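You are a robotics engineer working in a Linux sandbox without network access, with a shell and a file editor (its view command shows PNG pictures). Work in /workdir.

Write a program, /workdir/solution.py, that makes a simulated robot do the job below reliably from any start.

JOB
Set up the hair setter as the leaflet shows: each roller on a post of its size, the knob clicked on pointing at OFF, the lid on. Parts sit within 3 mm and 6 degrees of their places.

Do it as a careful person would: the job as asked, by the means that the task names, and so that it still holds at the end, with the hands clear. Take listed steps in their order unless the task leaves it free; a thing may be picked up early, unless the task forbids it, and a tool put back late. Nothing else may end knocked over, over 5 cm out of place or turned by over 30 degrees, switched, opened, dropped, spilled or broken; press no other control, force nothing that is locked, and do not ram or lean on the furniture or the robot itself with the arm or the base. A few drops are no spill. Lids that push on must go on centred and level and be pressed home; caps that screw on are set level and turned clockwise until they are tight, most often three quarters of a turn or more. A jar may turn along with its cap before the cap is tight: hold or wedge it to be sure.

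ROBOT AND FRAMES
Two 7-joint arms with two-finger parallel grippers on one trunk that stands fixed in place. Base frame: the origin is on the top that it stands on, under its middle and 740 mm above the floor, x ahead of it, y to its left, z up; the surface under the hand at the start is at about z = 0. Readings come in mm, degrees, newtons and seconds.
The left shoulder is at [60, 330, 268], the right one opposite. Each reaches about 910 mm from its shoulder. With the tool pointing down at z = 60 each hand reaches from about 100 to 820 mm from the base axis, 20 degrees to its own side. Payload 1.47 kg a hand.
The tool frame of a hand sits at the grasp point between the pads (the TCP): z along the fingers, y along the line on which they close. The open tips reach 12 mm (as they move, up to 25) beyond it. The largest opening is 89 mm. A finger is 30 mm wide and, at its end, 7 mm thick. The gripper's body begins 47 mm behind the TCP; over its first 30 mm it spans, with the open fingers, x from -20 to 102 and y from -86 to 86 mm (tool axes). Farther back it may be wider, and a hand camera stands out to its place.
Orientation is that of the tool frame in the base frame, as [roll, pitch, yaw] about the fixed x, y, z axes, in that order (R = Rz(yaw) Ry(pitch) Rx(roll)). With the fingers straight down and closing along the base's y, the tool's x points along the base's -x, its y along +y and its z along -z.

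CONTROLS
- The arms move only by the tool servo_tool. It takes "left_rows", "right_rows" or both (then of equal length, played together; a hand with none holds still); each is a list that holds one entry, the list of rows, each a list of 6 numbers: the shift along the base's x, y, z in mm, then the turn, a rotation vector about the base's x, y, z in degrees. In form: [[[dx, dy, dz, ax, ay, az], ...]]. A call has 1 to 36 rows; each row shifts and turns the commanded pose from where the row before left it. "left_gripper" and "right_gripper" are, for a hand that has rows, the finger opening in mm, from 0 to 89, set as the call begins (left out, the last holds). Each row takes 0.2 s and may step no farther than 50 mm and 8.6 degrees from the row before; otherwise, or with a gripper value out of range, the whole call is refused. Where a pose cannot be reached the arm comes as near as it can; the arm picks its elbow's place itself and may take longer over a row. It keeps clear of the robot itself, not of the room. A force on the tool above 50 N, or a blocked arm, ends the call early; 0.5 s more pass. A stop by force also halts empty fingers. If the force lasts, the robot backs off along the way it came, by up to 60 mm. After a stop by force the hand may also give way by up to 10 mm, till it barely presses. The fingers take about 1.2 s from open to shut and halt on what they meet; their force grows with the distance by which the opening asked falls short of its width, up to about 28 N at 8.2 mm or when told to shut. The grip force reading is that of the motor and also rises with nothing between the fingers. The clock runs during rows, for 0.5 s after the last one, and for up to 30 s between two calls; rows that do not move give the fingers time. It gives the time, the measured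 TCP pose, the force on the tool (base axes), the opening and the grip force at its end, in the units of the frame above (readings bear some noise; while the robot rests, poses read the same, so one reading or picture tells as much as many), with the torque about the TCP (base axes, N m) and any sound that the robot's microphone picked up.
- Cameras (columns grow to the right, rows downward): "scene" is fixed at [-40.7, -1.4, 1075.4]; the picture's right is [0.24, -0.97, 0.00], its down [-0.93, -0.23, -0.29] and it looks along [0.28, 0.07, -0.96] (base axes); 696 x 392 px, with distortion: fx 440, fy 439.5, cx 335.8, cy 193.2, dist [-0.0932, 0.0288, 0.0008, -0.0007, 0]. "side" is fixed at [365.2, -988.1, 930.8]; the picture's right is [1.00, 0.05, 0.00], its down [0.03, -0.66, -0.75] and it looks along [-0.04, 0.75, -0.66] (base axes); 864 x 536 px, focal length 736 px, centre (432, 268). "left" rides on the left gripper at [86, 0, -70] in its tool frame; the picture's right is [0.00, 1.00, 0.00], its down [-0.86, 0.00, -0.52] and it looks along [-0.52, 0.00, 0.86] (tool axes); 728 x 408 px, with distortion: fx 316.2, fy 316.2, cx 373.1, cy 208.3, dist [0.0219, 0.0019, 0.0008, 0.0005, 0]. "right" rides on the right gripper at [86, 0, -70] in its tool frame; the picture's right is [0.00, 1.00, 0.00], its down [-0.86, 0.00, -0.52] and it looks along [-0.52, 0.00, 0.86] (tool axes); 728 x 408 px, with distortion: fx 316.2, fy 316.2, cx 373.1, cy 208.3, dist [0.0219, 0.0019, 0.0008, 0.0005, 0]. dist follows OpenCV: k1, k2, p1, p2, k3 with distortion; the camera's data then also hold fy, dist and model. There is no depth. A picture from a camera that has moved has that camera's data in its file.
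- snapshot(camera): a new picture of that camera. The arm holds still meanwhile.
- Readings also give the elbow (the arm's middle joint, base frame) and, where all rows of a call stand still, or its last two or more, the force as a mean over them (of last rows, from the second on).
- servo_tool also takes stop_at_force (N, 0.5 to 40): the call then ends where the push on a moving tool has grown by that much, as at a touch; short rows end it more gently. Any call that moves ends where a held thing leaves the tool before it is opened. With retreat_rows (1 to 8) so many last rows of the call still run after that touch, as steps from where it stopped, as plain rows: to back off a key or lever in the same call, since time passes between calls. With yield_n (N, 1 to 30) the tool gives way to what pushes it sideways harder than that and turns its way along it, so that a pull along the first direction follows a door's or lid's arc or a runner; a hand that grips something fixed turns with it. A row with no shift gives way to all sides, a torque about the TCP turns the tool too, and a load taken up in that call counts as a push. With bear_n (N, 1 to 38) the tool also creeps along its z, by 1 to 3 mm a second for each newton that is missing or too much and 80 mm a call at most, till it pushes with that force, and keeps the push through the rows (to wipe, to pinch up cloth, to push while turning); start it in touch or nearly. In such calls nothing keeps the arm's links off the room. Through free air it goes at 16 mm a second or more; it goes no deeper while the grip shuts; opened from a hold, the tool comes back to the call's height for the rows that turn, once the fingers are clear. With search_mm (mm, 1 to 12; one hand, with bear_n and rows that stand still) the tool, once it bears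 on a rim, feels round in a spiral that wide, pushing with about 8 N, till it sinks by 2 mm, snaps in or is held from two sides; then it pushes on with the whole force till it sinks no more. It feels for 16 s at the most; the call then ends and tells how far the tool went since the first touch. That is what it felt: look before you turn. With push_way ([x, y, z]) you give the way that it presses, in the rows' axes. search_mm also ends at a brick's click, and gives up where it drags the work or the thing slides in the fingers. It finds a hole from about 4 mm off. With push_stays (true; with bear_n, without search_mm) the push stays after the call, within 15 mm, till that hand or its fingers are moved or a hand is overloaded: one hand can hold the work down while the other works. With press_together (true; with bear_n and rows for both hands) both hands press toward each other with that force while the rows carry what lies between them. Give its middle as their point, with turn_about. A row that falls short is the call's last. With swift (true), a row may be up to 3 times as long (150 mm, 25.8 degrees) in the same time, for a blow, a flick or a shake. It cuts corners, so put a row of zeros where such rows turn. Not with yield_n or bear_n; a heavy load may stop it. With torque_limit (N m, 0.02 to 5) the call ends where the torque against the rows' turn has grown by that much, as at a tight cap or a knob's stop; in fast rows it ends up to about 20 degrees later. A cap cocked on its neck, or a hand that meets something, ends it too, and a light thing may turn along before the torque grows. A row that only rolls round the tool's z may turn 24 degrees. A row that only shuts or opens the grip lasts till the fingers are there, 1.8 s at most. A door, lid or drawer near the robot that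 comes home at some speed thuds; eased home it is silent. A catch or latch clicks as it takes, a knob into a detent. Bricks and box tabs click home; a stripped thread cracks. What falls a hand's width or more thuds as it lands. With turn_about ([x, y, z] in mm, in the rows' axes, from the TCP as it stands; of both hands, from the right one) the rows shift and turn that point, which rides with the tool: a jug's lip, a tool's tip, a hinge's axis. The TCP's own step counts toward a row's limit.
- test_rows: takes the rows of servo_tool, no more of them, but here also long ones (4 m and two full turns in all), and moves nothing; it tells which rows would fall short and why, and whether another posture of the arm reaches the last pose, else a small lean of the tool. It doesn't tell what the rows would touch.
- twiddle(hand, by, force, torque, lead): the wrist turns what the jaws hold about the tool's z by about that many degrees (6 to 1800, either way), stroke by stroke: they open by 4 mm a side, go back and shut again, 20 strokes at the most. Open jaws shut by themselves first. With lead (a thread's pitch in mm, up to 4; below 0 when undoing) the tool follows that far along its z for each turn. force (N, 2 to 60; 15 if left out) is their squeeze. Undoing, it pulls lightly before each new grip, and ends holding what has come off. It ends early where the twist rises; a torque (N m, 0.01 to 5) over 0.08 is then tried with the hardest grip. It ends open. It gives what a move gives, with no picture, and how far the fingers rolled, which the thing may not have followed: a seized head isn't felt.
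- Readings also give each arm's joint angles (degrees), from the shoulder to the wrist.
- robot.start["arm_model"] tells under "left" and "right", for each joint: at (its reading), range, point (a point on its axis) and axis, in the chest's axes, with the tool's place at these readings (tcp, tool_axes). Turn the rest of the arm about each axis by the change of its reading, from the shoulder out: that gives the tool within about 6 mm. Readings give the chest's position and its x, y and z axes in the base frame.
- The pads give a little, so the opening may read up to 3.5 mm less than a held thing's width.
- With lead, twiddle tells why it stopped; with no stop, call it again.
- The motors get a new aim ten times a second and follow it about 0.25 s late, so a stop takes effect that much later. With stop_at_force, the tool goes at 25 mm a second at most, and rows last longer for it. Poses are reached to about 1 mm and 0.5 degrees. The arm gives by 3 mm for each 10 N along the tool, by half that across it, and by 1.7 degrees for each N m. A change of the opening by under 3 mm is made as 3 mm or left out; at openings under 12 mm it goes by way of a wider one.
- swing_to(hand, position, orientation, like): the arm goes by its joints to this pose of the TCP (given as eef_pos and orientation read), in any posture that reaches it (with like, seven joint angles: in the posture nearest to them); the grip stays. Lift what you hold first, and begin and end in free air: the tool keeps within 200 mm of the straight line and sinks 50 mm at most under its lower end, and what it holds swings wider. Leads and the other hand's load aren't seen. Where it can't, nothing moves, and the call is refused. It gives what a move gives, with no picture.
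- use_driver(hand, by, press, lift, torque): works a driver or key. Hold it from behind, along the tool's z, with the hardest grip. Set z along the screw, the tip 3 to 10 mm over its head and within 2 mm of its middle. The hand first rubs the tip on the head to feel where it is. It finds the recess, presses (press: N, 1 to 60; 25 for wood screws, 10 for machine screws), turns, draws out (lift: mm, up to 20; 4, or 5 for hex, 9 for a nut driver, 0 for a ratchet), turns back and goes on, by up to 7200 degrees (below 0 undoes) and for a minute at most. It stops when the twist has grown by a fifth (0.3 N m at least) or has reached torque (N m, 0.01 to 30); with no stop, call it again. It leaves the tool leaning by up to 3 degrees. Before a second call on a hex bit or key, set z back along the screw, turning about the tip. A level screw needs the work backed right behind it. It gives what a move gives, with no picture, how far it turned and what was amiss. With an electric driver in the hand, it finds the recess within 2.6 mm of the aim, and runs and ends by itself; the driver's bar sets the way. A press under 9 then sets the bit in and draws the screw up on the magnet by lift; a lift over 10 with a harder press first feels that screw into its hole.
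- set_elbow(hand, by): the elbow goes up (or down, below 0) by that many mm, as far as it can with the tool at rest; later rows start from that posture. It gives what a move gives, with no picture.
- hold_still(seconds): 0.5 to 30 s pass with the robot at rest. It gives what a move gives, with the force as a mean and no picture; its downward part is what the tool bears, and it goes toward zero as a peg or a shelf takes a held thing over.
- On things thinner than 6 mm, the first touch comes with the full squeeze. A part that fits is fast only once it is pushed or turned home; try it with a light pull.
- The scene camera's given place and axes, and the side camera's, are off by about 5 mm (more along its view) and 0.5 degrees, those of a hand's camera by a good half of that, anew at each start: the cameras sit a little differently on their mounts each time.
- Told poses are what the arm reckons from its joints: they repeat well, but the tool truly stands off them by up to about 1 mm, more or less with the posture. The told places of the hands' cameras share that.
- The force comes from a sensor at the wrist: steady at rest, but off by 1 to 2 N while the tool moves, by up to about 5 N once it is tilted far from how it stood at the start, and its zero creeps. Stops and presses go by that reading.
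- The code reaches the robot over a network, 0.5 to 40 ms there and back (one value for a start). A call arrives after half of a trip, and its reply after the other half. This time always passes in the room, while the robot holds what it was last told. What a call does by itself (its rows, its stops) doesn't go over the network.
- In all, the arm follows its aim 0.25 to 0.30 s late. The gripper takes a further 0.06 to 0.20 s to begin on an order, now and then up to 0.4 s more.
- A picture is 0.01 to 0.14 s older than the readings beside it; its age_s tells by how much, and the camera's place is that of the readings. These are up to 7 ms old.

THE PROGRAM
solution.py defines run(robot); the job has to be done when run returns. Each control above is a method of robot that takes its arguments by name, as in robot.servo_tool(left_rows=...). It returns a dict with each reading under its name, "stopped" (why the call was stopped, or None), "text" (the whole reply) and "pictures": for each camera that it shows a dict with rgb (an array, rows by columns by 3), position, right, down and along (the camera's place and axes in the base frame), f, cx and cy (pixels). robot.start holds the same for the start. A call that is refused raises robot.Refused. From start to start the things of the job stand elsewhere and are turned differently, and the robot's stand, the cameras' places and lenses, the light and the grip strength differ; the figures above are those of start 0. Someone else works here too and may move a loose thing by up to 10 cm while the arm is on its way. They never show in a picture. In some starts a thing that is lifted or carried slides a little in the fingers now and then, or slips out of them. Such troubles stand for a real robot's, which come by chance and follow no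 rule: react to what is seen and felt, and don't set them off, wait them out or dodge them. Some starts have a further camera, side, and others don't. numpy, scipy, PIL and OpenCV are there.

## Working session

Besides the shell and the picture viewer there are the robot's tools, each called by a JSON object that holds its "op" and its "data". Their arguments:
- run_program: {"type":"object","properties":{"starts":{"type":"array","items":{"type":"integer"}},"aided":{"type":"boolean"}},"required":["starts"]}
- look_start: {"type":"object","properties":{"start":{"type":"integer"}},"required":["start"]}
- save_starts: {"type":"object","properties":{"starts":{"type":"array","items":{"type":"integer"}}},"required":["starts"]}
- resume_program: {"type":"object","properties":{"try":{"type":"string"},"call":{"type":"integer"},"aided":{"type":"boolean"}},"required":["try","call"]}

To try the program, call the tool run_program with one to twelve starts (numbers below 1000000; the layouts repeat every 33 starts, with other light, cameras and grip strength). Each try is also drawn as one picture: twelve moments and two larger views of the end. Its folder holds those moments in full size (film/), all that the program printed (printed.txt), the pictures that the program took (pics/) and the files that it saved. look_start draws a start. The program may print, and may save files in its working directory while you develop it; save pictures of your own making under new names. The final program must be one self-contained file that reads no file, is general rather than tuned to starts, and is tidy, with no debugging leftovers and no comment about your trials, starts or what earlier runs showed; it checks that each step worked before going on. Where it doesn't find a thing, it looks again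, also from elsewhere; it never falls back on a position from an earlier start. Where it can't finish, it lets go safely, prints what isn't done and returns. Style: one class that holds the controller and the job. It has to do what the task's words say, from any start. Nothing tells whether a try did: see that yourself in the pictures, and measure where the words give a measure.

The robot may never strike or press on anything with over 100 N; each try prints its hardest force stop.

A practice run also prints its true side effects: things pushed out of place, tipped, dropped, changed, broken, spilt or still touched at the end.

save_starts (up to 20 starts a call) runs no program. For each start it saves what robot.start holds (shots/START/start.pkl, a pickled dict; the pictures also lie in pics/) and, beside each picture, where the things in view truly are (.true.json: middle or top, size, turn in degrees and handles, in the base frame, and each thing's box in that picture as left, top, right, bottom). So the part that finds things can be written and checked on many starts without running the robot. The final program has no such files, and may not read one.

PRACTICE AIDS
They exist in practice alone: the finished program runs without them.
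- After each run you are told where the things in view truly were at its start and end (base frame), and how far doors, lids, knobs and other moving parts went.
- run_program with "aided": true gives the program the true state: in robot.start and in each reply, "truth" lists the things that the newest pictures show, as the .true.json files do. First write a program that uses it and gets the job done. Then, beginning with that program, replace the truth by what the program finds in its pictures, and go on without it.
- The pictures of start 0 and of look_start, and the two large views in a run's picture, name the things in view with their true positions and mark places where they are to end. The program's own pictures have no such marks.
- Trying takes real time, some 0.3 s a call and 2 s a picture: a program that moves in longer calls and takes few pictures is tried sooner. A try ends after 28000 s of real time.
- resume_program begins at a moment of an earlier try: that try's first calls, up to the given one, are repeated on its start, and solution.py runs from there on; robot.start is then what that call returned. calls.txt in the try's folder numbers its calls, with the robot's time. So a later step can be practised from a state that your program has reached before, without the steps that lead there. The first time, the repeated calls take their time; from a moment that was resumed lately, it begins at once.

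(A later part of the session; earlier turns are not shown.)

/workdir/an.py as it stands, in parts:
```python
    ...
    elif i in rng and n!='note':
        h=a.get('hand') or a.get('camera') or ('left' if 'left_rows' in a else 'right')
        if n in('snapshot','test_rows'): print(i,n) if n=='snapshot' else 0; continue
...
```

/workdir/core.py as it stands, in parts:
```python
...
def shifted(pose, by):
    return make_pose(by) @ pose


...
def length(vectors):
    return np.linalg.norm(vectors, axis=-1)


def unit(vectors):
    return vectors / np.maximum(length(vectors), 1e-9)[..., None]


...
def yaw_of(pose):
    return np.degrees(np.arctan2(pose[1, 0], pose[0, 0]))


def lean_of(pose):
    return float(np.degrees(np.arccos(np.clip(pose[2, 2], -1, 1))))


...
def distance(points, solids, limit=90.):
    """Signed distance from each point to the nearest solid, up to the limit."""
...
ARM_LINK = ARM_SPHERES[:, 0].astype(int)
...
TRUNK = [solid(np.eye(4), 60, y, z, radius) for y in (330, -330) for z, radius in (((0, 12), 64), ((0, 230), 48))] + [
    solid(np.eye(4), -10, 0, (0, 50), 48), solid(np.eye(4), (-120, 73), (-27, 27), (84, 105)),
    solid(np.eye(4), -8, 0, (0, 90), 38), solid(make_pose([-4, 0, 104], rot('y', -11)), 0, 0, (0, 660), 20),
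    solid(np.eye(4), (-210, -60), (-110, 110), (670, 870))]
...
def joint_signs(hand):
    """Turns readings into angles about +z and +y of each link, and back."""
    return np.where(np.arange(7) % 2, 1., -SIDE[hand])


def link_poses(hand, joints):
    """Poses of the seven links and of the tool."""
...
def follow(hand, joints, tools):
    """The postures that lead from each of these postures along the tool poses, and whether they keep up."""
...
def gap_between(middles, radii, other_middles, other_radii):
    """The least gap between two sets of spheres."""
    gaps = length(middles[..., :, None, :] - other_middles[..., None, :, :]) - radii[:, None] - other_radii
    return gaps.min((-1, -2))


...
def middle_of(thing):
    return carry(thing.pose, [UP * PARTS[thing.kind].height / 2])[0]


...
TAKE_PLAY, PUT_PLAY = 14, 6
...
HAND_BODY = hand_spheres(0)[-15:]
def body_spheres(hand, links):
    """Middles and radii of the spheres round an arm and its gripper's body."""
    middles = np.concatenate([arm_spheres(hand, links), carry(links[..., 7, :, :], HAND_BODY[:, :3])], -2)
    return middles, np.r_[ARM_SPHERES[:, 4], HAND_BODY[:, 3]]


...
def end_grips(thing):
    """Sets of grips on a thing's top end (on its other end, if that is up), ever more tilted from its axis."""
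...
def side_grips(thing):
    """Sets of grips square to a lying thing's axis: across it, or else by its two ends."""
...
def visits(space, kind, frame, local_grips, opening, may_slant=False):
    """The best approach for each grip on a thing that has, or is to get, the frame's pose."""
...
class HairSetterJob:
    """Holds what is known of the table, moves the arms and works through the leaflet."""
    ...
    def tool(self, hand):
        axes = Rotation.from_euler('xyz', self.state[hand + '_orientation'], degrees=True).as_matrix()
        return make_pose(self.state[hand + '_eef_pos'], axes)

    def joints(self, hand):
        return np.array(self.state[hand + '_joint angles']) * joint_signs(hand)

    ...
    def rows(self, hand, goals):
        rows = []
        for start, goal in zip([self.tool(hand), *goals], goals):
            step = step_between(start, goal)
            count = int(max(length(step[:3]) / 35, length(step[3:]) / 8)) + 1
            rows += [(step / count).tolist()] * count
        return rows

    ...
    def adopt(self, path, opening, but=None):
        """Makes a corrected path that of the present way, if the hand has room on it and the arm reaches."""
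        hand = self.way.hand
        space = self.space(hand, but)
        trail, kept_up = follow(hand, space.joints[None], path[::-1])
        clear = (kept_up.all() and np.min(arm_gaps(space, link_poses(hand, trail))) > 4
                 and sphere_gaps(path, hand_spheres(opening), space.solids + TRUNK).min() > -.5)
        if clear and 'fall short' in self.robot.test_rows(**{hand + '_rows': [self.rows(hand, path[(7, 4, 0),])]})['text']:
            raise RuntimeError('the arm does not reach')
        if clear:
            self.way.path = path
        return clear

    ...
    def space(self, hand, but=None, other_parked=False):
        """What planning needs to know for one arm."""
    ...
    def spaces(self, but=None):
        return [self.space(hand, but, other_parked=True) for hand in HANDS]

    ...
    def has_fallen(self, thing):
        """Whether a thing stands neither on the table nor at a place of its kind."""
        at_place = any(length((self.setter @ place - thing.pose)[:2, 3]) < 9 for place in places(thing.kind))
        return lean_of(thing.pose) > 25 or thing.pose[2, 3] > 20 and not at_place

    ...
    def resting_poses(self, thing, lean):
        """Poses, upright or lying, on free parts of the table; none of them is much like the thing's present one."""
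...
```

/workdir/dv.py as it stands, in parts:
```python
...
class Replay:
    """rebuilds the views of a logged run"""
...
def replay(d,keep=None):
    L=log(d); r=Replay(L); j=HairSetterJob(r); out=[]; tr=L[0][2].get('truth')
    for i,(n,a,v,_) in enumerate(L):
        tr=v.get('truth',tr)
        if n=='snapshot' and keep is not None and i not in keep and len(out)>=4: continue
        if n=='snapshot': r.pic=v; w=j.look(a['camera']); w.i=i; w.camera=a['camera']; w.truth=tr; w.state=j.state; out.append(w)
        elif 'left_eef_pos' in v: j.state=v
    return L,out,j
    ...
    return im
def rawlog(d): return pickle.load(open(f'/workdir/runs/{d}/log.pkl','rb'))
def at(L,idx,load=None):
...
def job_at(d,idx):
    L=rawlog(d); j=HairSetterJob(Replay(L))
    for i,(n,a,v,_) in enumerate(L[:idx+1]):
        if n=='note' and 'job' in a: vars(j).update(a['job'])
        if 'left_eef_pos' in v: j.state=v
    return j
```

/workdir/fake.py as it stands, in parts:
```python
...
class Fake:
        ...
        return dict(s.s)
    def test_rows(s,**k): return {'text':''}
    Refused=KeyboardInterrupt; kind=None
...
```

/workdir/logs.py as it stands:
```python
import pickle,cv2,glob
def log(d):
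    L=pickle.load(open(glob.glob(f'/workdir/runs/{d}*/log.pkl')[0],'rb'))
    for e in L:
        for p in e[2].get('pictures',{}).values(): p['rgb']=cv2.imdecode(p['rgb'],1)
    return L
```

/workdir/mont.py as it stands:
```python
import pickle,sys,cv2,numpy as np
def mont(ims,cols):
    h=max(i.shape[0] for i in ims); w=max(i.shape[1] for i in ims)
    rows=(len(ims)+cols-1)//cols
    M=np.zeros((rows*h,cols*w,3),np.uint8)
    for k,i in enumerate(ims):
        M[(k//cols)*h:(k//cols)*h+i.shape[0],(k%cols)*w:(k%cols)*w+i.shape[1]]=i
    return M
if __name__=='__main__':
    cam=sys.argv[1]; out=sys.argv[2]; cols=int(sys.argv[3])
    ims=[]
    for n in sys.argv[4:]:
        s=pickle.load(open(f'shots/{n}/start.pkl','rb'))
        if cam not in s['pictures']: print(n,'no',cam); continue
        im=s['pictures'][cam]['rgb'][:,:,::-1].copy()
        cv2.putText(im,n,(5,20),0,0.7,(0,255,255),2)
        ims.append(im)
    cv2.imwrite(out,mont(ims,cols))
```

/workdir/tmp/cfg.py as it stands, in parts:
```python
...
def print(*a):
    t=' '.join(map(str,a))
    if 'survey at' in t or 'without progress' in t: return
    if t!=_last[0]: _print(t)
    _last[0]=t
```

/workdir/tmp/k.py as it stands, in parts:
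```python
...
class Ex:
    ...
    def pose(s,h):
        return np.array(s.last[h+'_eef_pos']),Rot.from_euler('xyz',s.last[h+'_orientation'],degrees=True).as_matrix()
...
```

```bash
cd /workdir; cat > tmp/e1.py <<'E'
import sys; sys.path.insert(0,'/workdir')
from dv import *
import glob,os
# all refusals and test_rows failures across runs
for p in sorted(glob.glob('runs/01[0-9]_*/log.pkl')):
    d=p.split('/')[1]; L=rawlog(d); j=HairSetterJob(Replay(L)); seen=set()
    for i,(n,a,v,_) in enumerate(L):
        if 'refused' in v:
            key=str(np.round(a.get('like',[0])))
            if key not in seen:
                h=a.get('hand'); print(d,i,n,h,str(v['refused'])[:100],j.joints(h).round() if h else '',(np.array(a['like'])*joint_signs(h)).round() if h else '')
            seen.add(key)
        if n=='test_rows' and 'fall short' in v['text']:
            h='left' if 'left_rows' in a else 'right'
            print(d,i,n,h,v['text'][:330].replace('\n',' | '),j.joints(h).round(),j.tool(h)[:3,3].round())
        if 'left_eef_pos' in v: j.state=v
E
python tmp/e1.py; cat fake.py
```

```text
014_start6 572 test_rows left left hand would fall short: row 7 (row 7: the arm would meet the robot's body; short by 15.0 mm and 0.0 degrees; no clear posture reaches the last pose from here; it does with the tool turned by [-26.0, 15.0, 0.0] degrees about the base axes) [-63.  52. -27.  52.  12.  68.  39.] [ 202. -385.  200.]
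014_start6 595 test_rows left left hand would fall short: row 7 (row 7: the arm would meet the robot's body; short by 16.0 mm and 0.0 degrees; no clear posture reaches the last pose from here; it does with the tool turned by [-27.0, 14.0, 0.0] degrees about the base axes) [-74.  48.  -3.  54.  -8.  66.  44.] [ 200. -385.  200.]
014_start6 618 test_rows left left hand would fall short: row 7 (row 7: the arm would meet the robot's body; short by 16.0 mm and 0.0 degrees; no clear posture reaches the last pose from here; it does with the tool turned by [-26.0, 14.0, 0.0] degrees about the base axes) [-51.  60. -57.  53.  40.  72.  26.] [ 201. -385.  201.]
014_start6 641 test_rows left left hand would fall short: row 7 (row 7: the arm would meet the robot's body; short by 19.0 mm and 0.0 degrees; no clear posture reaches the last pose from here; it does with the tool turned by [-17.0, 24.0, -5.0] degrees about the base axes) [-66.  51. -23.  53.  13.  65.  18.] [ 192. -398.  201.]
014_start9 462 swing_to left it found no way there; nothing moved [-132.  -50.   20.  158.   25.   84. -145.] [-49. -55.  16. 161.   2.  84. 134.]
017_start13 1841 test_rows left left hand would fall short: row 7 (row 7: the arm would meet the robot's body; short by 22.0 mm and 0.0 degrees; no clear posture reaches the last pose from here) [-62.  43. -19.  71. -12.  48.  55.] [ 193. -397.  200.]
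017_start13 1950 swing_to left it found no way there; nothing moved [ 125.  -53.    1.  165.    1.   69. -114.] [122. -56.  -2. 134.  -8. 151. -53.]
018_start103 419 test_rows left left hand would fall short: row 6 (row 6: the arm would meet the robot's body; short by 13.0 mm and 0.0 degrees; no clear posture reaches the last pose from here) [-68. -43.  -0. 156.   4.  97.   7.] [122. 219. 203.]
018_start103 442 swing_to left it found no way there; nothing moved [-24.   2.  15.  65.  -9. 144. 165.] [-102.  -88.   -0.  174.   -0.   94.   48.]
018_start115 809 test_rows left left hand would fall short: row 7 (row 7: the arm would meet the robot's body; short by 16.0 mm and 0.0 degrees; no clear posture reaches the last pose from here; it does with the tool turned by [-14.0, 5.0, 0.0] degrees about the base axes) [-58.  34. -22.  81.   5.  54.  31.] [ 207. -328.  200.]
018_start115 844 test_rows left left hand would fall short: row 7 (row 7: the arm would meet the robot's body; short by 16.0 mm and 0.0 degrees; no clear posture reaches the last pose from here; it does with the tool turned by [-14.0, 5.0, 0.0] degrees about the base axes) [-45.  39. -42.  80.  21.  57.  22.] [ 206. -328.  202.]
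018_start115 879 test_rows left left hand would fall short: row 7 (row 7: the arm would meet the robot's body; short by 14.0 mm and 0.0 degrees; no clear posture reaches the last pose from here; it does with the tool turned by [5.0, 14.0, -4.0] degrees about the base axes) [ -62.   34.  -18.   81.    2.   54. -148.] [ 206. -328.  200.]
018_start115 913 test_rows left left hand would fall short: row 7 (row 7: the arm would meet the robot's body; short by 19.0 mm and 0.0 degrees; no clear posture reaches the last pose from here; it does with the tool turned by [-14.0, 5.0, 0.0] degrees about the base axes) [-78.  36.   3.  76. -12.  57.  39.] [ 202. -344.  200.]
018_start115 947 test_rows left left hand would fall short: row 7 (row 7: the arm would meet the robot's body; short by 16.0 mm and 0.0 degrees; no clear posture reaches the last pose from here; it does with the tool turned by [-14.0, 5.0, 0.0] degrees about the base axes) [-34.  51. -65.  79.  43.  63.  11.] [ 206. -328.  200.]
018_start115 1051 swing_to right it found no way there; nothing moved [ 62.  37.  -5.  79.  29.  42. 130.] [ 68.  34.   2.  91. -90.  34. 110.]
018_start115 1066 swing_to right it found no way there; nothing moved [ 62.  37.  -5.  79.  29.  42. 130.] [  43.   35.   21.   93.   86.   18. -112.]
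from dv import *; from truth import *
import time,sys
ROOMS=pickle.load(open('tmp/rooms.pkl','rb'))
ROOMS[21]=(make_pose([520,240,0]),solid(np.eye(4),(-60,730),(-410,940),(-50,0)))
class Fake:
    def __init__(s,n): s.start=start(n); s.s=dict(s.start); s.s['stopped']=None; s.t=0; s.n=0
    def put(s,h,q):
        T=link_poses(h,q)[7]; s.s[h+'_joint angles']=q*joint_signs(h); s.s[h+'_eef_pos']=T[:3,3]; s.s[h+'_orientation']=Rotation.from_matrix(T[:3,:3]).as_euler('xyz',degrees=True); return dict(s.s)
    def swing_to(s,hand,position,orientation,like):
        s.t+=swing_time(np.array(like),np.array(s.s[hand+'_joint angles']))+.5; s.n+=1; return s.put(hand,np.array(like)*joint_signs(hand))
    def servo_tool(s,**k):
        for h in HANDS:
            if h+'_gripper' in k: s.s[h+'_opening']=k[h+'_gripper']
            for r in k.get(h+'_rows',[[]])[0]:
                q=np.array(s.s[h+'_joint angles'])*joint_signs(h); T=link_poses(h,q)[7]; T=make_pose(T[:3,3]+r[:3],Rotation.from_rotvec(r[3:],degrees=True).as_matrix()@T[:3,:3]); s.put(h,follow(h,q[None],[T])[0][0,0])
        s.s['text']='heard: snap' if 'bear_n' in k else ''
        for h in HANDS:
            if h+'_gripper' in k and s.s[h+'_eef_pos'][2]<150 and s.kind and k[h+'_gripper']==2*PARTS[s.kind].radius-10: s.s[h+'_opening']+=10
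        return dict(s.s)
    def test_rows(s,**k): return {'text':''}
    Refused=KeyboardInterrupt; kind=None
class Job(HairSetterJob):
    def survey(j):
        ok=[j.travel(HANDS[y<0],postures(HANDS[y<0],make_pose([x,y,620],rot('z',90)@DOWN)@np.linalg.inv(CAMERA_IN_TOOL))[0][0]) for x,y in LOOKOUTS[:2]]
        if not all(ok): print('survey',ok)
        if j.setter is None:
            tr=truth(j.n); leaflet,j.table=ROOMS[j.n]; j.room=wall_solids(j.table)+leaflet_solids(leaflet); j.setter=[tpose(t) for t in tr if 'base' in t['name']][0]
            j.things=[Record(kind=KIND[t['name']],pose=tpose(t)@make_pose(axes=rot('z',90*('knob' in t['name']))),place=None) for t in tr if t['name'] in KIND]
    def inspect(j,h,t): j.robot.kind=t.kind
    def align(j,h): pass
    def confirm(j,h,t): j.out+=h[0]+(str(round(180-lean_of(j.tool(h)))) if lean_of(j.tool(h))<175 else '')+' '; return True
    def set_down(j): j.out+='RELAY '; super().set_down()
if __name__=='__main__':
  for n in map(int,sys.argv[1:]):
    r=Fake(n); j=Job(r); j.n=n; j.out=''; t0=time.time(); j.work()
    print(n,f'cpu {time.time()-t0:.0f} swings {r.n} {r.t:.0f}s',j.out,flush=True)
```

```bash
cd /workdir; cat > tmp/e2.py <<'E'
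import sys,re; sys.path.insert(0,'/workdir')
from dv import *
def parts(j,h,q):
    sp=j.space(h); links=link_poses(h,q); m,r=body_spheres(h,links); link=np.r_[ARM_LINK,np.full(len(HAND_BODY),7)]
    out={}
    for k,b in enumerate(TRUNK):
        g=(distance(m,[b],200)-r)[link>=2]; out[f'T{k}L{link[link>=2][g.argmin()]}']=g.min()
    g=length(m[:,None]-sp.other_arm[0][None])-r[:,None]-sp.other_arm[1]; a,b=np.unravel_index(g.argmin(),g.shape); out[f'L{link[a]}oth{b}']=g.min()
    for (a0,a1),(b0,b1) in (((4,7),(0,1)),((7,7),(2,3))):
        A=(link>=a0)&(link<=a1); B=(link>=b0)&(link<=b1); out[f'self{a0}']=gap_between(m[A],r[A],m[B],r[B])
    return ' '.join(f'{k}:{v:.0f}' for k,v in sorted(out.items(),key=lambda x:x[1])[:4])
if __name__=='__main__':
  for d in ('014_start6','017_start13','018_start103','018_start115','014_start9'):
    L=rawlog(d); j=HairSetterJob(Replay(L)); seen=set()
    for i,(n,a,v,_) in enumerate(L):
        if n=='test_rows' and 'fall short' in v['text']:
            h='left' if 'left_rows' in a else 'right'; rows=np.array(a[h+'_rows'][0]); k,s=re.search(r'row (\d+): .*short by ([\d.]+)',v['text']).groups()
            T=shifted(j.tool(h),rows[:int(k),:3].sum(0)-unit(rows[int(k)-1,:3])*float(s)); q=follow(h,j.joints(h)[None],[T,T])[0][0,-1]
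            print(d,i,len(rows),k,T[:3,3].round(),q.round(),parts(j,h,q))
        if 'refused' in v and str(a['like']) not in seen:
            seen.add(str(a['like'])); h=a['hand']; g=np.array(a['like'])*joint_signs(h); print(d,i,'SWING')
            for q in np.linspace(j.joints(h),g,7): print('    ',link_poses(h,q)[7,:3,3].round(),parts(j,h,q))
        if 'left_eef_pos' in v: j.state=v
E
python tmp/e2.py
```

```text
014_start6 572 7 7 [ 194. -396.   46.] [-64.  62. -24.  59.  14.  51.  39.] L5oth2:41 T3L7:45 T2L7:87 T7L2:140
014_start6 595 7 7 [ 194. -395.   47.] [-75.  59.  -4.  61.  -9.  49.  46.] L5oth2:26 T3L7:44 T2L7:88 T7L2:102
014_start6 618 7 7 [ 194. -395.   47.] [-51.  71. -52.  59.  45.  57.  24.] T3L7:44 L7oth0:47 T2L7:87 T1L2:139
014_start6 641 7 7 [ 191. -398.   51.] [-66.  59. -21.  64.  15.  46.  17.] L5oth2:23 T3L7:35 T2L7:87 T7L2:133
017_start13 1841 7 7 [ 187. -408.   52.] [-64.  57. -19.  72. -13.  34.  60.] L5oth2:43 T3L7:48 T2L7:87 T7L2:145
017_start13 1950 SWING
     [-70. 507. 185.] self4:97 T1L7:114 T0L2:148 T2L2:148
     [-44. 484. 209.] self4:82 T1L7:98 T0L2:148 T2L2:148
     [-15. 457. 238.] self4:61 T1L7:93 T0L2:148 T2L2:148
     [ 16. 427. 273.] self4:50 T1L7:104 self7:129 T0L2:148
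     [ 46. 394. 312.] self4:56 self7:106 T1L7:118 T8L3:148
     [ 76. 357. 355.] self4:66 self7:82 T1L7:133 T8L3:146
     [103. 318. 402.] self7:52 self4:74 T8L3:144 T0L2:148
018_start103 419 6 6 [117. 244.  76.] [-67. -35.   1. 174.   5.  70.   6.] T1L7:38 self4:38 T5L7:100 T0L7:114
018_start103 442 SWING
     [337. 249. 516.] self7:20 T0L2:148 T1L2:148 T2L2:148
     [274. 210. 501.] self7:62 T0L2:148 T1L2:148 T2L2:148
     [205. 190. 468.] self7:99 T0L2:148 T1L2:148 T2L2:148
     [141. 189. 417.] self7:113 T0L2:148 T1L2:148 T2L2:148
     [ 90. 199. 350.] self4:110 self7:127 T7L7:135 T0L2:148
     [ 56. 211. 271.] self4:39 T1L7:95 T7L7:124 self7:142
     [ 34. 211. 185.] self4:14 T1L7:29 T7L7:121 T0L2:148
018_start103 465 SWING
     [337. 250. 516.] self7:20 T0L2:148 T1L2:148 T2L2:148
     [274. 210. 501.] self7:62 T0L2:148 T1L2:148 T2L2:148
     [205. 190. 468.] self7:99 T0L2:148 T1L2:148 T2L2:148
     [141. 189. 417.] self7:113 T0L2:148 T1L2:148 T2L2:148
     [ 91. 199. 350.] self4:110 self7:127 T7L7:135 T0L2:148
     [ 56. 211. 271.] self4:39 T1L7:95 T7L7:124 self7:142
     [ 34. 211. 185.] self4:14 T1L7:28 T7L7:121 T0L2:148
018_start103 488 SWING
     [337. 250. 516.] self7:20 T0L2:148 T1L2:148 T2L2:148
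     [274. 210. 501.] self7:62 T0L2:148 T1L2:148 T2L2:148
     [205. 190. 468.] self7:99 T0L2:148 T1L2:148 T2L2:148
     [141. 189. 417.] self7:113 T0L2:148 T1L2:148 T2L2:148
     [ 91. 199. 350.] self4:110 self7:127 T7L7:135 T0L2:148
     [ 56. 210. 271.] self4:39 T1L7:95 T7L7:124 self7:142
     [ 34. 211. 185.] self4:14 T1L7:29 T7L7:121 T0L2:148
018_start103 511 SWING
     [337. 249. 516.] self7:20 T0L2:148 T1L2:148 T2L2:148
     [274. 210. 501.] self7:62 T0L2:148 T1L2:148 T2L2:148
     [205. 190. 468.] self7:99 T0L2:148 T1L2:148 T2L2:148
     [141. 189. 417.] self7:113 T0L2:148 T1L2:148 T2L2:148
     [ 91. 199. 350.] self4:110 self7:127 T7L7:135 T0L2:148
     [ 57. 210. 271.] self4:39 T1L7:95 T7L7:124 self7:142
     [ 34. 211. 185.] self4:14 T1L7:29 T7L7:121 T0L2:148
018_start103 534 SWING
     [338. 249. 515.] self7:20 T0L2:148 T1L2:148 T2L2:148
     [274. 209. 501.] self7:62 T0L2:148 T1L2:148 T2L2:148
     [205. 190. 468.] self7:99 T0L2:148 T1L2:148 T2L2:148
     [141. 189. 417.] self7:113 T0L2:148 T1L2:148 T2L2:148
     [ 91. 199. 350.] self4:110 self7:127 T7L7:135 T0L2:148
     [ 57. 210. 271.] self4:39 T1L7:95 T7L7:124 self7:142
     [ 34. 211. 185.] self4:14 T1L7:28 T7L7:121 T0L2:148
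018_start103 557 SWING
     [337. 249. 516.] self7:20 T0L2:148 T1L2:148 T2L2:148
     [274. 210. 501.] self7:62 T0L2:148 T1L2:148 T2L2:148
     [205. 190. 468.] self7:99 T0L2:148 T1L2:148 T2L2:148
     [141. 189. 417.] self7:113 T0L2:148 T1L2:148 T2L2:148
     [ 91. 199. 350.] self4:110 self7:127 T7L7:135 T0L2:148
     [ 57. 210. 271.] self4:39 T1L7:95 T7L7:124 self7:142
     [ 34. 211. 185.] self4:14 T1L7:28 T7L7:121 T0L2:148
018_start103 580 SWING
     [338. 249. 515.] self7:20 T0L2:148 T1L2:148 T2L2:148
     [274. 209. 501.] self7:62 T0L2:148 T1L2:148 T2L2:148
     [205. 190. 468.] self7:100 T0L2:148 T1L2:148 T2L2:148
     [141. 189. 417.] self7:113 T0L2:148 T1L2:148 T2L2:148
     [ 91. 199. 350.] self4:110 self7:127 T7L7:135 T0L2:148
     [ 57. 210. 271.] self4:39 T1L7:95 T7L7:124 self7:142
     [ 34. 211. 185.] self4:14 T1L7:29 T7L7:121 T0L2:148
018_start103 603 SWING
     [337. 250. 516.] self7:20 T0L2:148 T1L2:148 T2L2:148
     [274. 210. 501.] self7:62 T0L2:148 T1L2:148 T2L2:148
     [205. 190. 468.] self7:99 T0L2:148 T1L2:148 T2L2:148
     [141. 189. 417.] self7:113 T0L2:148 T1L2:148 T2L2:148
     [ 91. 199. 350.] self4:110 self7:127 T7L7:135 T0L2:148
     [ 57. 210. 271.] self4:39 T1L7:95 T7L7:124 self7:142
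     [ 34. 211. 185.] self4:14 T1L7:29 T7L7:120 T0L2:148
018_start103 626 SWING
     [337. 250. 516.] self7:20 T0L2:148 T1L2:148 T2L2:148
     [273. 210. 501.] self7:62 T0L2:148 T1L2:148 T2L2:148
     [204. 190. 468.] self7:99 T0L2:148 T1L2:148 T2L2:148
     [141. 189. 417.] self7:113 T0L2:148 T1L2:148 T2L2:148
     [ 91. 200. 350.] self4:110 self7:127 T7L7:135 T0L2:148
     [ 56. 211. 271.] self4:39 T1L7:95 T7L7:124 self7:142
     [ 34. 211. 185.] self4:14 T1L7:28 T7L7:121 T0L2:148
018_start103 649 SWING
     [337. 250. 515.] self7:20 T0L2:148 T1L2:148 T2L2:148
     [274. 210. 501.] self7:62 T0L2:148 T1L2:148 T2L2:148
     [205. 190. 467.] self7:100 T0L2:148 T1L2:148 T2L2:148
     [141. 189. 417.] self7:113 T0L2:148 T1L2:148 T2L2:148
     [ 91. 199. 350.] self4:110 self7:127 T7L7:135 T0L2:148
     [ 56. 211. 271.] self4:39 T1L7:95 T7L7:124 self7:142
     [ 34. 211. 185.] self4:14 T1L7:28 T7L7:121 T0L2:148
018_start103 672 SWING
     [337. 249. 516.] self7:20 T0L2:148 T1L2:148 T2L2:148
     [273. 210. 502.] self7:61 T0L2:148 T1L2:148 T2L2:148
     [205. 190. 468.] self7:99 T0L2:148 T1L2:148 T2L2:148
     [141. 189. 417.] self7:113 T0L2:148 T1L2:148 T2L2:148
     [ 91. 200. 351.] self4:110 self7:127 T7L7:135 T0L2:148
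     [ 57. 211. 272.] self4:39 T1L7:95 T7L7:124 self7:142
     [ 35. 211. 185.] self4:14 T1L7:28 T7L7:121 T0L2:148
018_start103 695 SWING
     [337. 249. 516.] self7:20 T0L2:148 T1L2:148 T2L2:148
     [274. 210. 501.] self7:62 T0L2:148 T1L2:148 T2L2:148
     [205. 190. 468.] self7:99 T0L2:148 T1L2:148 T2L2:148
     [141. 189. 417.] self7:113 T0L2:148 T1L2:148 T2L2:148
     [ 91. 199. 350.] self4:110 self7:127 T7L7:135 T0L2:148
     [ 57. 211. 271.] self4:39 T1L7:95 T7L7:124 self7:142
     [ 34. 211. 185.] self4:14 T1L7:28 T7L7:121 T0L2:148
018_start103 718 SWING
     [337. 250. 516.] self7:20 T0L2:148 T1L2:148 T2L2:148
     [273. 210. 501.] self7:62 T0L2:148 T1L2:148 T2L2:148
     [205. 190. 468.] self7:99 T0L2:148 T1L2:148 T2L2:148
     [141. 189. 417.] self7:113 T0L2:148 T1L2:148 T2L2:148
     [ 91. 200. 350.] self4:110 self7:127 T7L7:135 T0L2:148
     [ 57. 211. 271.] self4:39 T1L7:95 T7L7:124 self7:142
     [ 34. 211. 185.] self4:14 T1L7:28 T7L7:121 T0L2:148
018_start103 741 SWING
     [337. 249. 516.] self7:20 T0L2:148 T1L2:148 T2L2:148
     [273. 210. 501.] self7:62 T0L2:148 T1L2:148 T2L2:148
     [205. 190. 468.] self7:99 T0L2:148 T1L2:148 T2L2:148
     [141. 189. 417.] self7:113 T0L2:148 T1L2:148 T2L2:148
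     [ 91. 200. 350.] self4:110 self7:127 T7L7:135 T0L2:148
     [ 57. 211. 271.] self4:39 T1L7:95 T7L7:124 self7:142
     [ 34. 211. 185.] self4:14 T1L7:28 T7L7:121 T0L2:148
018_start103 764 SWING
     [337. 249. 515.] self7:20 T0L2:148 T1L2:148 T2L2:148
     [273. 209. 500.] self7:62 T0L2:148 T1L2:148 T2L2:148
     [204. 190. 467.] self7:99 T0L2:148 T1L2:148 T2L2:148
     [141. 189. 416.] self7:113 T0L2:148 T1L2:148 T2L2:148
     [ 91. 199. 350.] self4:110 self7:127 T7L7:135 T0L2:148
     [ 57. 211. 271.] self4:39 T1L7:95 T7L7:124 self7:142
     [ 34. 211. 185.] self4:14 T1L7:28 T7L7:121 T0L2:148
018_start115 809 7 7 [ 202. -339.   47.] [-61.  47. -19.  85.   9.  37.  30.] T3L7:41 L5oth2:44 T2L7:88 T0L2:148
018_start115 844 7 7 [ 202. -340.   47.] [-50.  52. -35.  84.  28.  40.  19.] T3L7:41 L7oth0:49 T2L7:88 T0L2:148
018_start115 879 7 7 [ 203. -339.   45.] [ -64.   47.  -15.   85.    4.   37. -148.] L5oth2:41 T3L7:46 T2L7:87 T0L2:148
018_start115 913 7 7 [ 200. -343.   51.] [-77.  46.   1.  84. -14.  38.  43.] L5oth2:24 T3L7:40 T2L7:90 T7L2:112
018_start115 947 7 7 [ 202. -340.   47.] [-38.  62. -55.  82.  52.  49.   7.] T3L7:41 L7oth0:49 T2L7:88 T0L2:148
018_start115 1051 SWING
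     [401. 319. 201.] T0L2:148 T1L2:148 T2L2:148 T3L2:148
     [406. 302. 182.] T0L2:148 T1L2:148 T2L2:148 T3L2:148
     [412. 293. 175.] T0L2:148 T1L2:148 T2L2:148 T3L2:148
     [417. 292. 176.] T0L2:148 T1L2:148 T2L2:148 T3L2:148
     [415. 299. 182.] L5oth2:124 T0L2:148 T1L2:148 T2L2:148
     [405. 313. 191.] L5oth2:83 T1L5:141 T0L2:148 T2L2:148
     [386. 332. 200.] L5oth2:48 T1L5:112 T0L2:148 T2L2:148
018_start115 1066 SWING
     [401. 318. 200.] T0L2:148 T1L2:148 T2L2:148 T3L2:148
     [394. 329. 202.] T0L2:148 T1L2:148 T2L2:148 T3L2:148
     [391. 336. 206.] T0L2:148 T1L2:148 T2L2:148 T3L2:148
     [392. 339. 209.] T0L2:148 T1L2:148 T2L2:148 T3L2:148
     [395. 337. 209.] T0L2:148 T1L2:148 T2L2:148 T3L2:148
     [398. 332. 206.] T0L2:148 T1L2:148 T2L2:148 T3L2:148
     [400. 323. 200.] T0L2:148 T1L2:148 T2L2:148 T3L2:148
014_start9 462 SWING
     [ 44. 123. 200.] T7L5:47 self4:101 T1L7:113 T5L7:143
     [ 77. 133. 199.] T7L5:74 self4:97 T1L7:109 T5L7:140
     [106. 146. 197.] self4:92 T7L7:107 T1L7:114 T5L7:143
     [131. 162. 197.] self4:80 T1L7:105 T7L7:144 T0L2:148
     [152. 179. 197.] self4:85 T1L7:97 T7L7:137 T0L2:148
     [170. 196. 198.] self4:76 T1L7:89 T0L2:148 T2L2:148
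     [186. 215. 200.] self4:58 T1L7:86 T0L2:148 T2L2:148
```

```bash
cd /workdir; cat > tmp/e3.py <<'E'
import sys,re,glob; sys.path.insert(0,'/workdir'); sys.path.insert(0,'/workdir/tmp')
from dv import *
link=np.r_[ARM_LINK,np.full(len(HAND_BODY),7)]
R=[]
for p in sorted(glob.glob('runs/0*/log.pkl')):
    d=p.split('/')[1]
    try: L=rawlog(d); j=HairSetterJob(Replay(L))
    except Exception as e: continue
    for i,(n,a,v,_) in enumerate(L):
        if 'left_eef_pos' in v and n in('servo_tool','swing_to'):
            j.state=v
            h=a.get('hand') or ('left' if 'left_rows' in a else 'right'); q=j.joints(h); m,r=body_spheres(h,link_poses(h,q))
            own,oth=(1,3) if h=='left' else (3,1)
            A=(link>=4); B=link<=1
            g7=(distance(m,[TRUNK[own]],200)-r)[link==7]
            R.append((g7.min(),(distance(m,[TRUNK[oth]],200)-r)[link>=2].min(),gap_between(m[A],r[A],m[B],r[B]),(distance(m,TRUNK[4:],200)-r)[link>=2].min(),-q[3],d,i,n,h,j.tool(h)[:3,3].round(),q.round(),g7.argmin()))
for k,nm in enumerate(('own col','other col','self4','mast','q4')):
    print(nm); seen=set(); c=0
    for r in sorted(R,key=lambda r:r[k]):
        key=(r[8],tuple((r[9]/25).round()))
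        if key in seen: continue
        seen.add(key); print('  ',np.round(r[:5]),*r[5:]); c+=1
        if c>5: break
E
python tmp/e3.py
```

```text
own col
   [  29.  148.   30.   74. -172.] 018_start113 384 servo_tool left [111. 211.  65.] [ -78.  -27.   -6.  172.    9.   63. -164.] 13
   [  32.  148.   19.  148. -174.] 016_start8 1337 servo_tool left [-59. 394. 186.] [141. -87.   8. 174.   8.  91. -86.] 0
   [  33.  148.   12.   55. -170.] 017_start13 2263 swing_to left [ 11. 502. 184.] [101. -67.   4. 170.   4.  77. 162.] 13
   [  33.  148.   13.   52. -170.] 017_start13 2149 swing_to left [ 14. 502. 185.] [100. -67.   4. 170.   4.  78. 161.] 13
   [  36.  148.   39.   69. -175.] 014_start1 333 servo_tool left [ 79. 230.  65.] [-74. -32.  -5. 175.  -3.  66.   0.] 12
   [  39.  148.   53.   61. -177.] 018_start119 706 servo_tool right [  71. -164.   44.] [  80.  -29.   -0.  177.    8.   46. -163.] 13
other col
   [156.  25. 275.  18. -81.] 018_start115 1100 servo_tool right [384. 336.  63.] [101.  63. -42.  81. -46.  28. 111.] 8
   [156.  26. 287. 148. -63.] 014_start6 665 servo_tool left [ 189. -399.   67.] [-55.  65. -45.  63.  47.  54. -12.] 8
   [156.  26. 277.  13. -79.] 018_start115 1101 servo_tool right [384. 336.  29.] [101.  68. -42.  79. -46.  27. 113.] 8
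   [156.  37. 274.  99. -57.] 013_start0 306 servo_tool right [175. 376.  66.] [ 76.  58.   1.  57.  16.  61. 100.] 8
   [156.  38. 251. 123. -90.] 018_start111 633 servo_tool left [ 205. -268.   30.] [ -76.   42.   -1.   90.    1.   48. -114.] 8
   [156.  38. 252. 124. -84.] 013_start0 276 servo_tool right [188. 323.  67.] [ 75.  43.   1.  84.  17.  46. 109.] 8
self4
   [  33.  148.   12.   55. -170.] 017_start13 2263 swing_to left [ 11. 502. 184.] [101. -67.   4. 170.   4.  77. 162.] 13
   [  33.  148.   13.   52. -170.] 017_start13 2149 swing_to left [ 14. 502. 185.] [100. -67.   4. 170.   4.  78. 161.] 13
   [  32.  148.   19.  148. -174.] 016_start8 1337 servo_tool left [-59. 394. 186.] [141. -87.   8. 174.   8.  91. -86.] 0
   [  74.  148.   21.  148. -166.] 007_start0 47 swing_to right [ 126. -215.  224.] [ 58. -80.   1. 166.   1.  94.  -2.] 12
   [  75.  148.   22.  148. -166.] 007_start0 23 swing_to right [ 193. -330.  225.] [  0. -80.  -0. 166.  -0.  94.   0.] 12
   [  41.  148.   23.   72. -168.] 017_start13 2301 swing_to left [-15. 508. 184.] [105. -62.   7. 168.   7.  74. 166.] 13
mast
   [ 156.  148.  127.    8. -148.] 014_start6 543 servo_tool right [82. 16. 67.] [ 60.  -1.  20. 148.  21.  42.  48.] 8
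   [ 156.  148.   98.   13. -158.] 017_start5 859 servo_tool left [112.  24.  32.] [-76.  -2.   1. 158. -32.  30. -53.] 8
   [156.  26. 277.  13. -79.] 018_start115 1101 servo_tool right [384. 336.  29.] [101.  68. -42.  79. -46.  27. 113.] 8
   [ 156.  148.  114.   16. -154.] 014_start9 603 servo_tool left [102.   9.  44.] [-72.  -2.  -4. 154. -26.  35. -50.] 8
   [ 156.  148.  107.   16. -152.] 015_start22 430 servo_tool left [95. -7. 65.] [-56.  -2. -14. 152. -47.  44. 134.] 8
   [  55.  148.   29.   17. -172.] 017_start3 308 swing_to left [138. 454. 185.] [ 57. -79.   0. 172.   0.  86. -33.] 12
q4
   [  68.  148.   44.   41. -178.] 016_start8 640 servo_tool left [ 58. 173.  67.] [-122.  -45.   29.  178.   32.   61.   12.] 12
   [  99.  148.   46.  148. -177.] 014_start11 122 servo_tool left [254. 432.  66.] [ 12. -38.  24. 177.  23.  40.  -2.] 12
   [  59.  148.   45.   57. -177.] 014_start6 315 servo_tool left [ 19. 186.  66.] [-137.  -46.   32.  177.   31.   63.    0.] 12
   [  71.  148.   43.   44. -177.] 016_start7 935 servo_tool right [  34. -126.   44.] [ 137.  -48.  -61.  177.  -59.   50. -106.] 13
   [ 113.  148.   48.  148. -177.] 014_start29 169 servo_tool left [280. 312.  66.] [-20. -36.  22. 177.  21.  39. 102.] 11
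   [  39.  148.   52.   61. -177.] 018_start119 705 servo_tool right [  71. -164.   44.] [  80.  -29.   -0.  177.    8.   46. -163.] 13
```

```bash
cd /workdir; cat sub.py; cat runs/018_start114/printed.txt | head -30; cat > tmp/e4.py <<'E'
import sys,time; sys.path.insert(0,'/workdir')
from dv import *
L=rawlog('018_start114')
idx=[i for i,e in enumerate(L) if e[0]=='note' and e[1]['tag']=='step' and 850<i<1000]
j=job_at('018_start114',idx[0]); print(idx)
print('setter',j.setter[:3,3],yaw_of(j.setter))
for t in j.things: print(t.kind,t.place,middle_of(t),round(lean_of(t.pose)),t.pose[:3,2])
t=[t for t in j.things if j.has_fallen(t)][0]
sp=j.spaces(t); up=j.resting_poses(t,0); ly=j.resting_poses(t,90)
print([p[:2,3] for p in up])
for s in sp:
    for nm,gs in (('end',end_grips(t)),('side',side_grips(t))):
        print(s.hand,nm,[(round(g.toll),sum(map(bool,visits(s,t.kind,t.pose,g.poses,g.width+TAKE_PLAY,g.toll>0)))) for g in gs])
E
python tmp/e4.py
```

```text
def sub(f,a,b):
    f='/workdir/src/'+f+'.py'; s=open(f).read(); assert s.count(a)==1,(f,a,s.count(a)); open(f,'w').write(s.replace(a,b))
def between(f,a,b,new):
    f='/workdir/src/'+f+'.py'; s=open(f).read(); assert s.count(a)==1,(a,s.count(a)); i=s.index(a); k=s.index(b,i+1) if b else len(s); open(f,'w').write(s[:i]+new+s[k:])
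  DROP small B 382 [263. 181. 209.]
Looking again: the small roller has left the fingers.
Looking again: there is no way to bring a small roller home.
  GAVE UP small 921
  DROP knob B 952 [ 183. -195.  210.]
Looking again: the knob has left the fingers.
  DROP holder B 1082 [446. -66. 213.]
Looking again: the clip holder has left the fingers.
  DROP lid B 1143 [ 331. -312.  244.]
Looking again: the lid has left the fingers.
t 1335.2 real 1493
[870, 895, 920, 936, 968]
setter [237.89 -33.58   0.5 ] 79.33440483484476
large 3 [207.36  42.37  73.47] 0 [0. 0. 1.]
large 2 [198.85  -2.83  73.45] 0 [0. 0. 1.]
large 0 [181.82 -93.24  73.43] 0 [0. 0. 1.]
large 1 [190.33 -48.04  73.44] 0 [0. 0. 1.]
medium 3 [253.55  33.68  73.53] 0 [0. 0. 1.]
medium 1 [236.52 -56.73  73.5 ] 0 [0. 0. 1.]
medium 0 [ 228.01 -101.94   73.49] 0 [0. 0. 1.]
medium 2 [245.04 -11.53  73.51] 0 [0. 0. 1.]
small 0 [ 269.28 -109.71   73.54] 0 [0. 0. 1.]
small 2 [286.31 -19.3   73.57] 0 [0. 0. 1.]
small 3 [294.82  25.9   73.58] 0 [0. 0. 1.]
holder None [447.31 -60.42  21.  ] 0 [0. 0. 1.]
lid None [ 339.23 -356.66   47.48] 0 [ 0. -0.  1.]
knob None [ 105.19 -207.05    9.  ] 0 [-0. -0.  1.]
small None [218.41 180.59  10.47] 90 [-0.63  0.77 -0.  ]
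[array([340., 280.]), array([ 500., -220.]), array([280., 420.]), array([440., 440.]), array([440.,  60.])]
left end [(50, 0), (35, 0), (35, 0), (20, 0), (20, 0), (5, 0), (5, 0), (10, 0), (10, 0)]
left side [(0, 0), (2, 0), (2, 0), (5, 0), (5, 0), (0, 0), (2, 0), (2, 0), (5, 0), (5, 0), (10, 0), (12, 0), (12, 0), (15, 0), (15, 0), (10, 0), (12, 0), (12, 0), (15, 0), (15, 0)]
right end [(50, 0), (35, 0), (35, 0), (20, 0), (20, 0), (5, 0), (5, 0), (10, 0), (10, 0)]
right side [(0, 0), (2, 0), (2, 0), (5, 0), (5, 0), (0, 0), (2, 0), (2, 0), (5, 0), (5, 0), (10, 0), (12, 0), (12, 0), (15, 0), (15, 0), (10, 0), (12, 0), (12, 0), (15, 0), (15, 0)]
```

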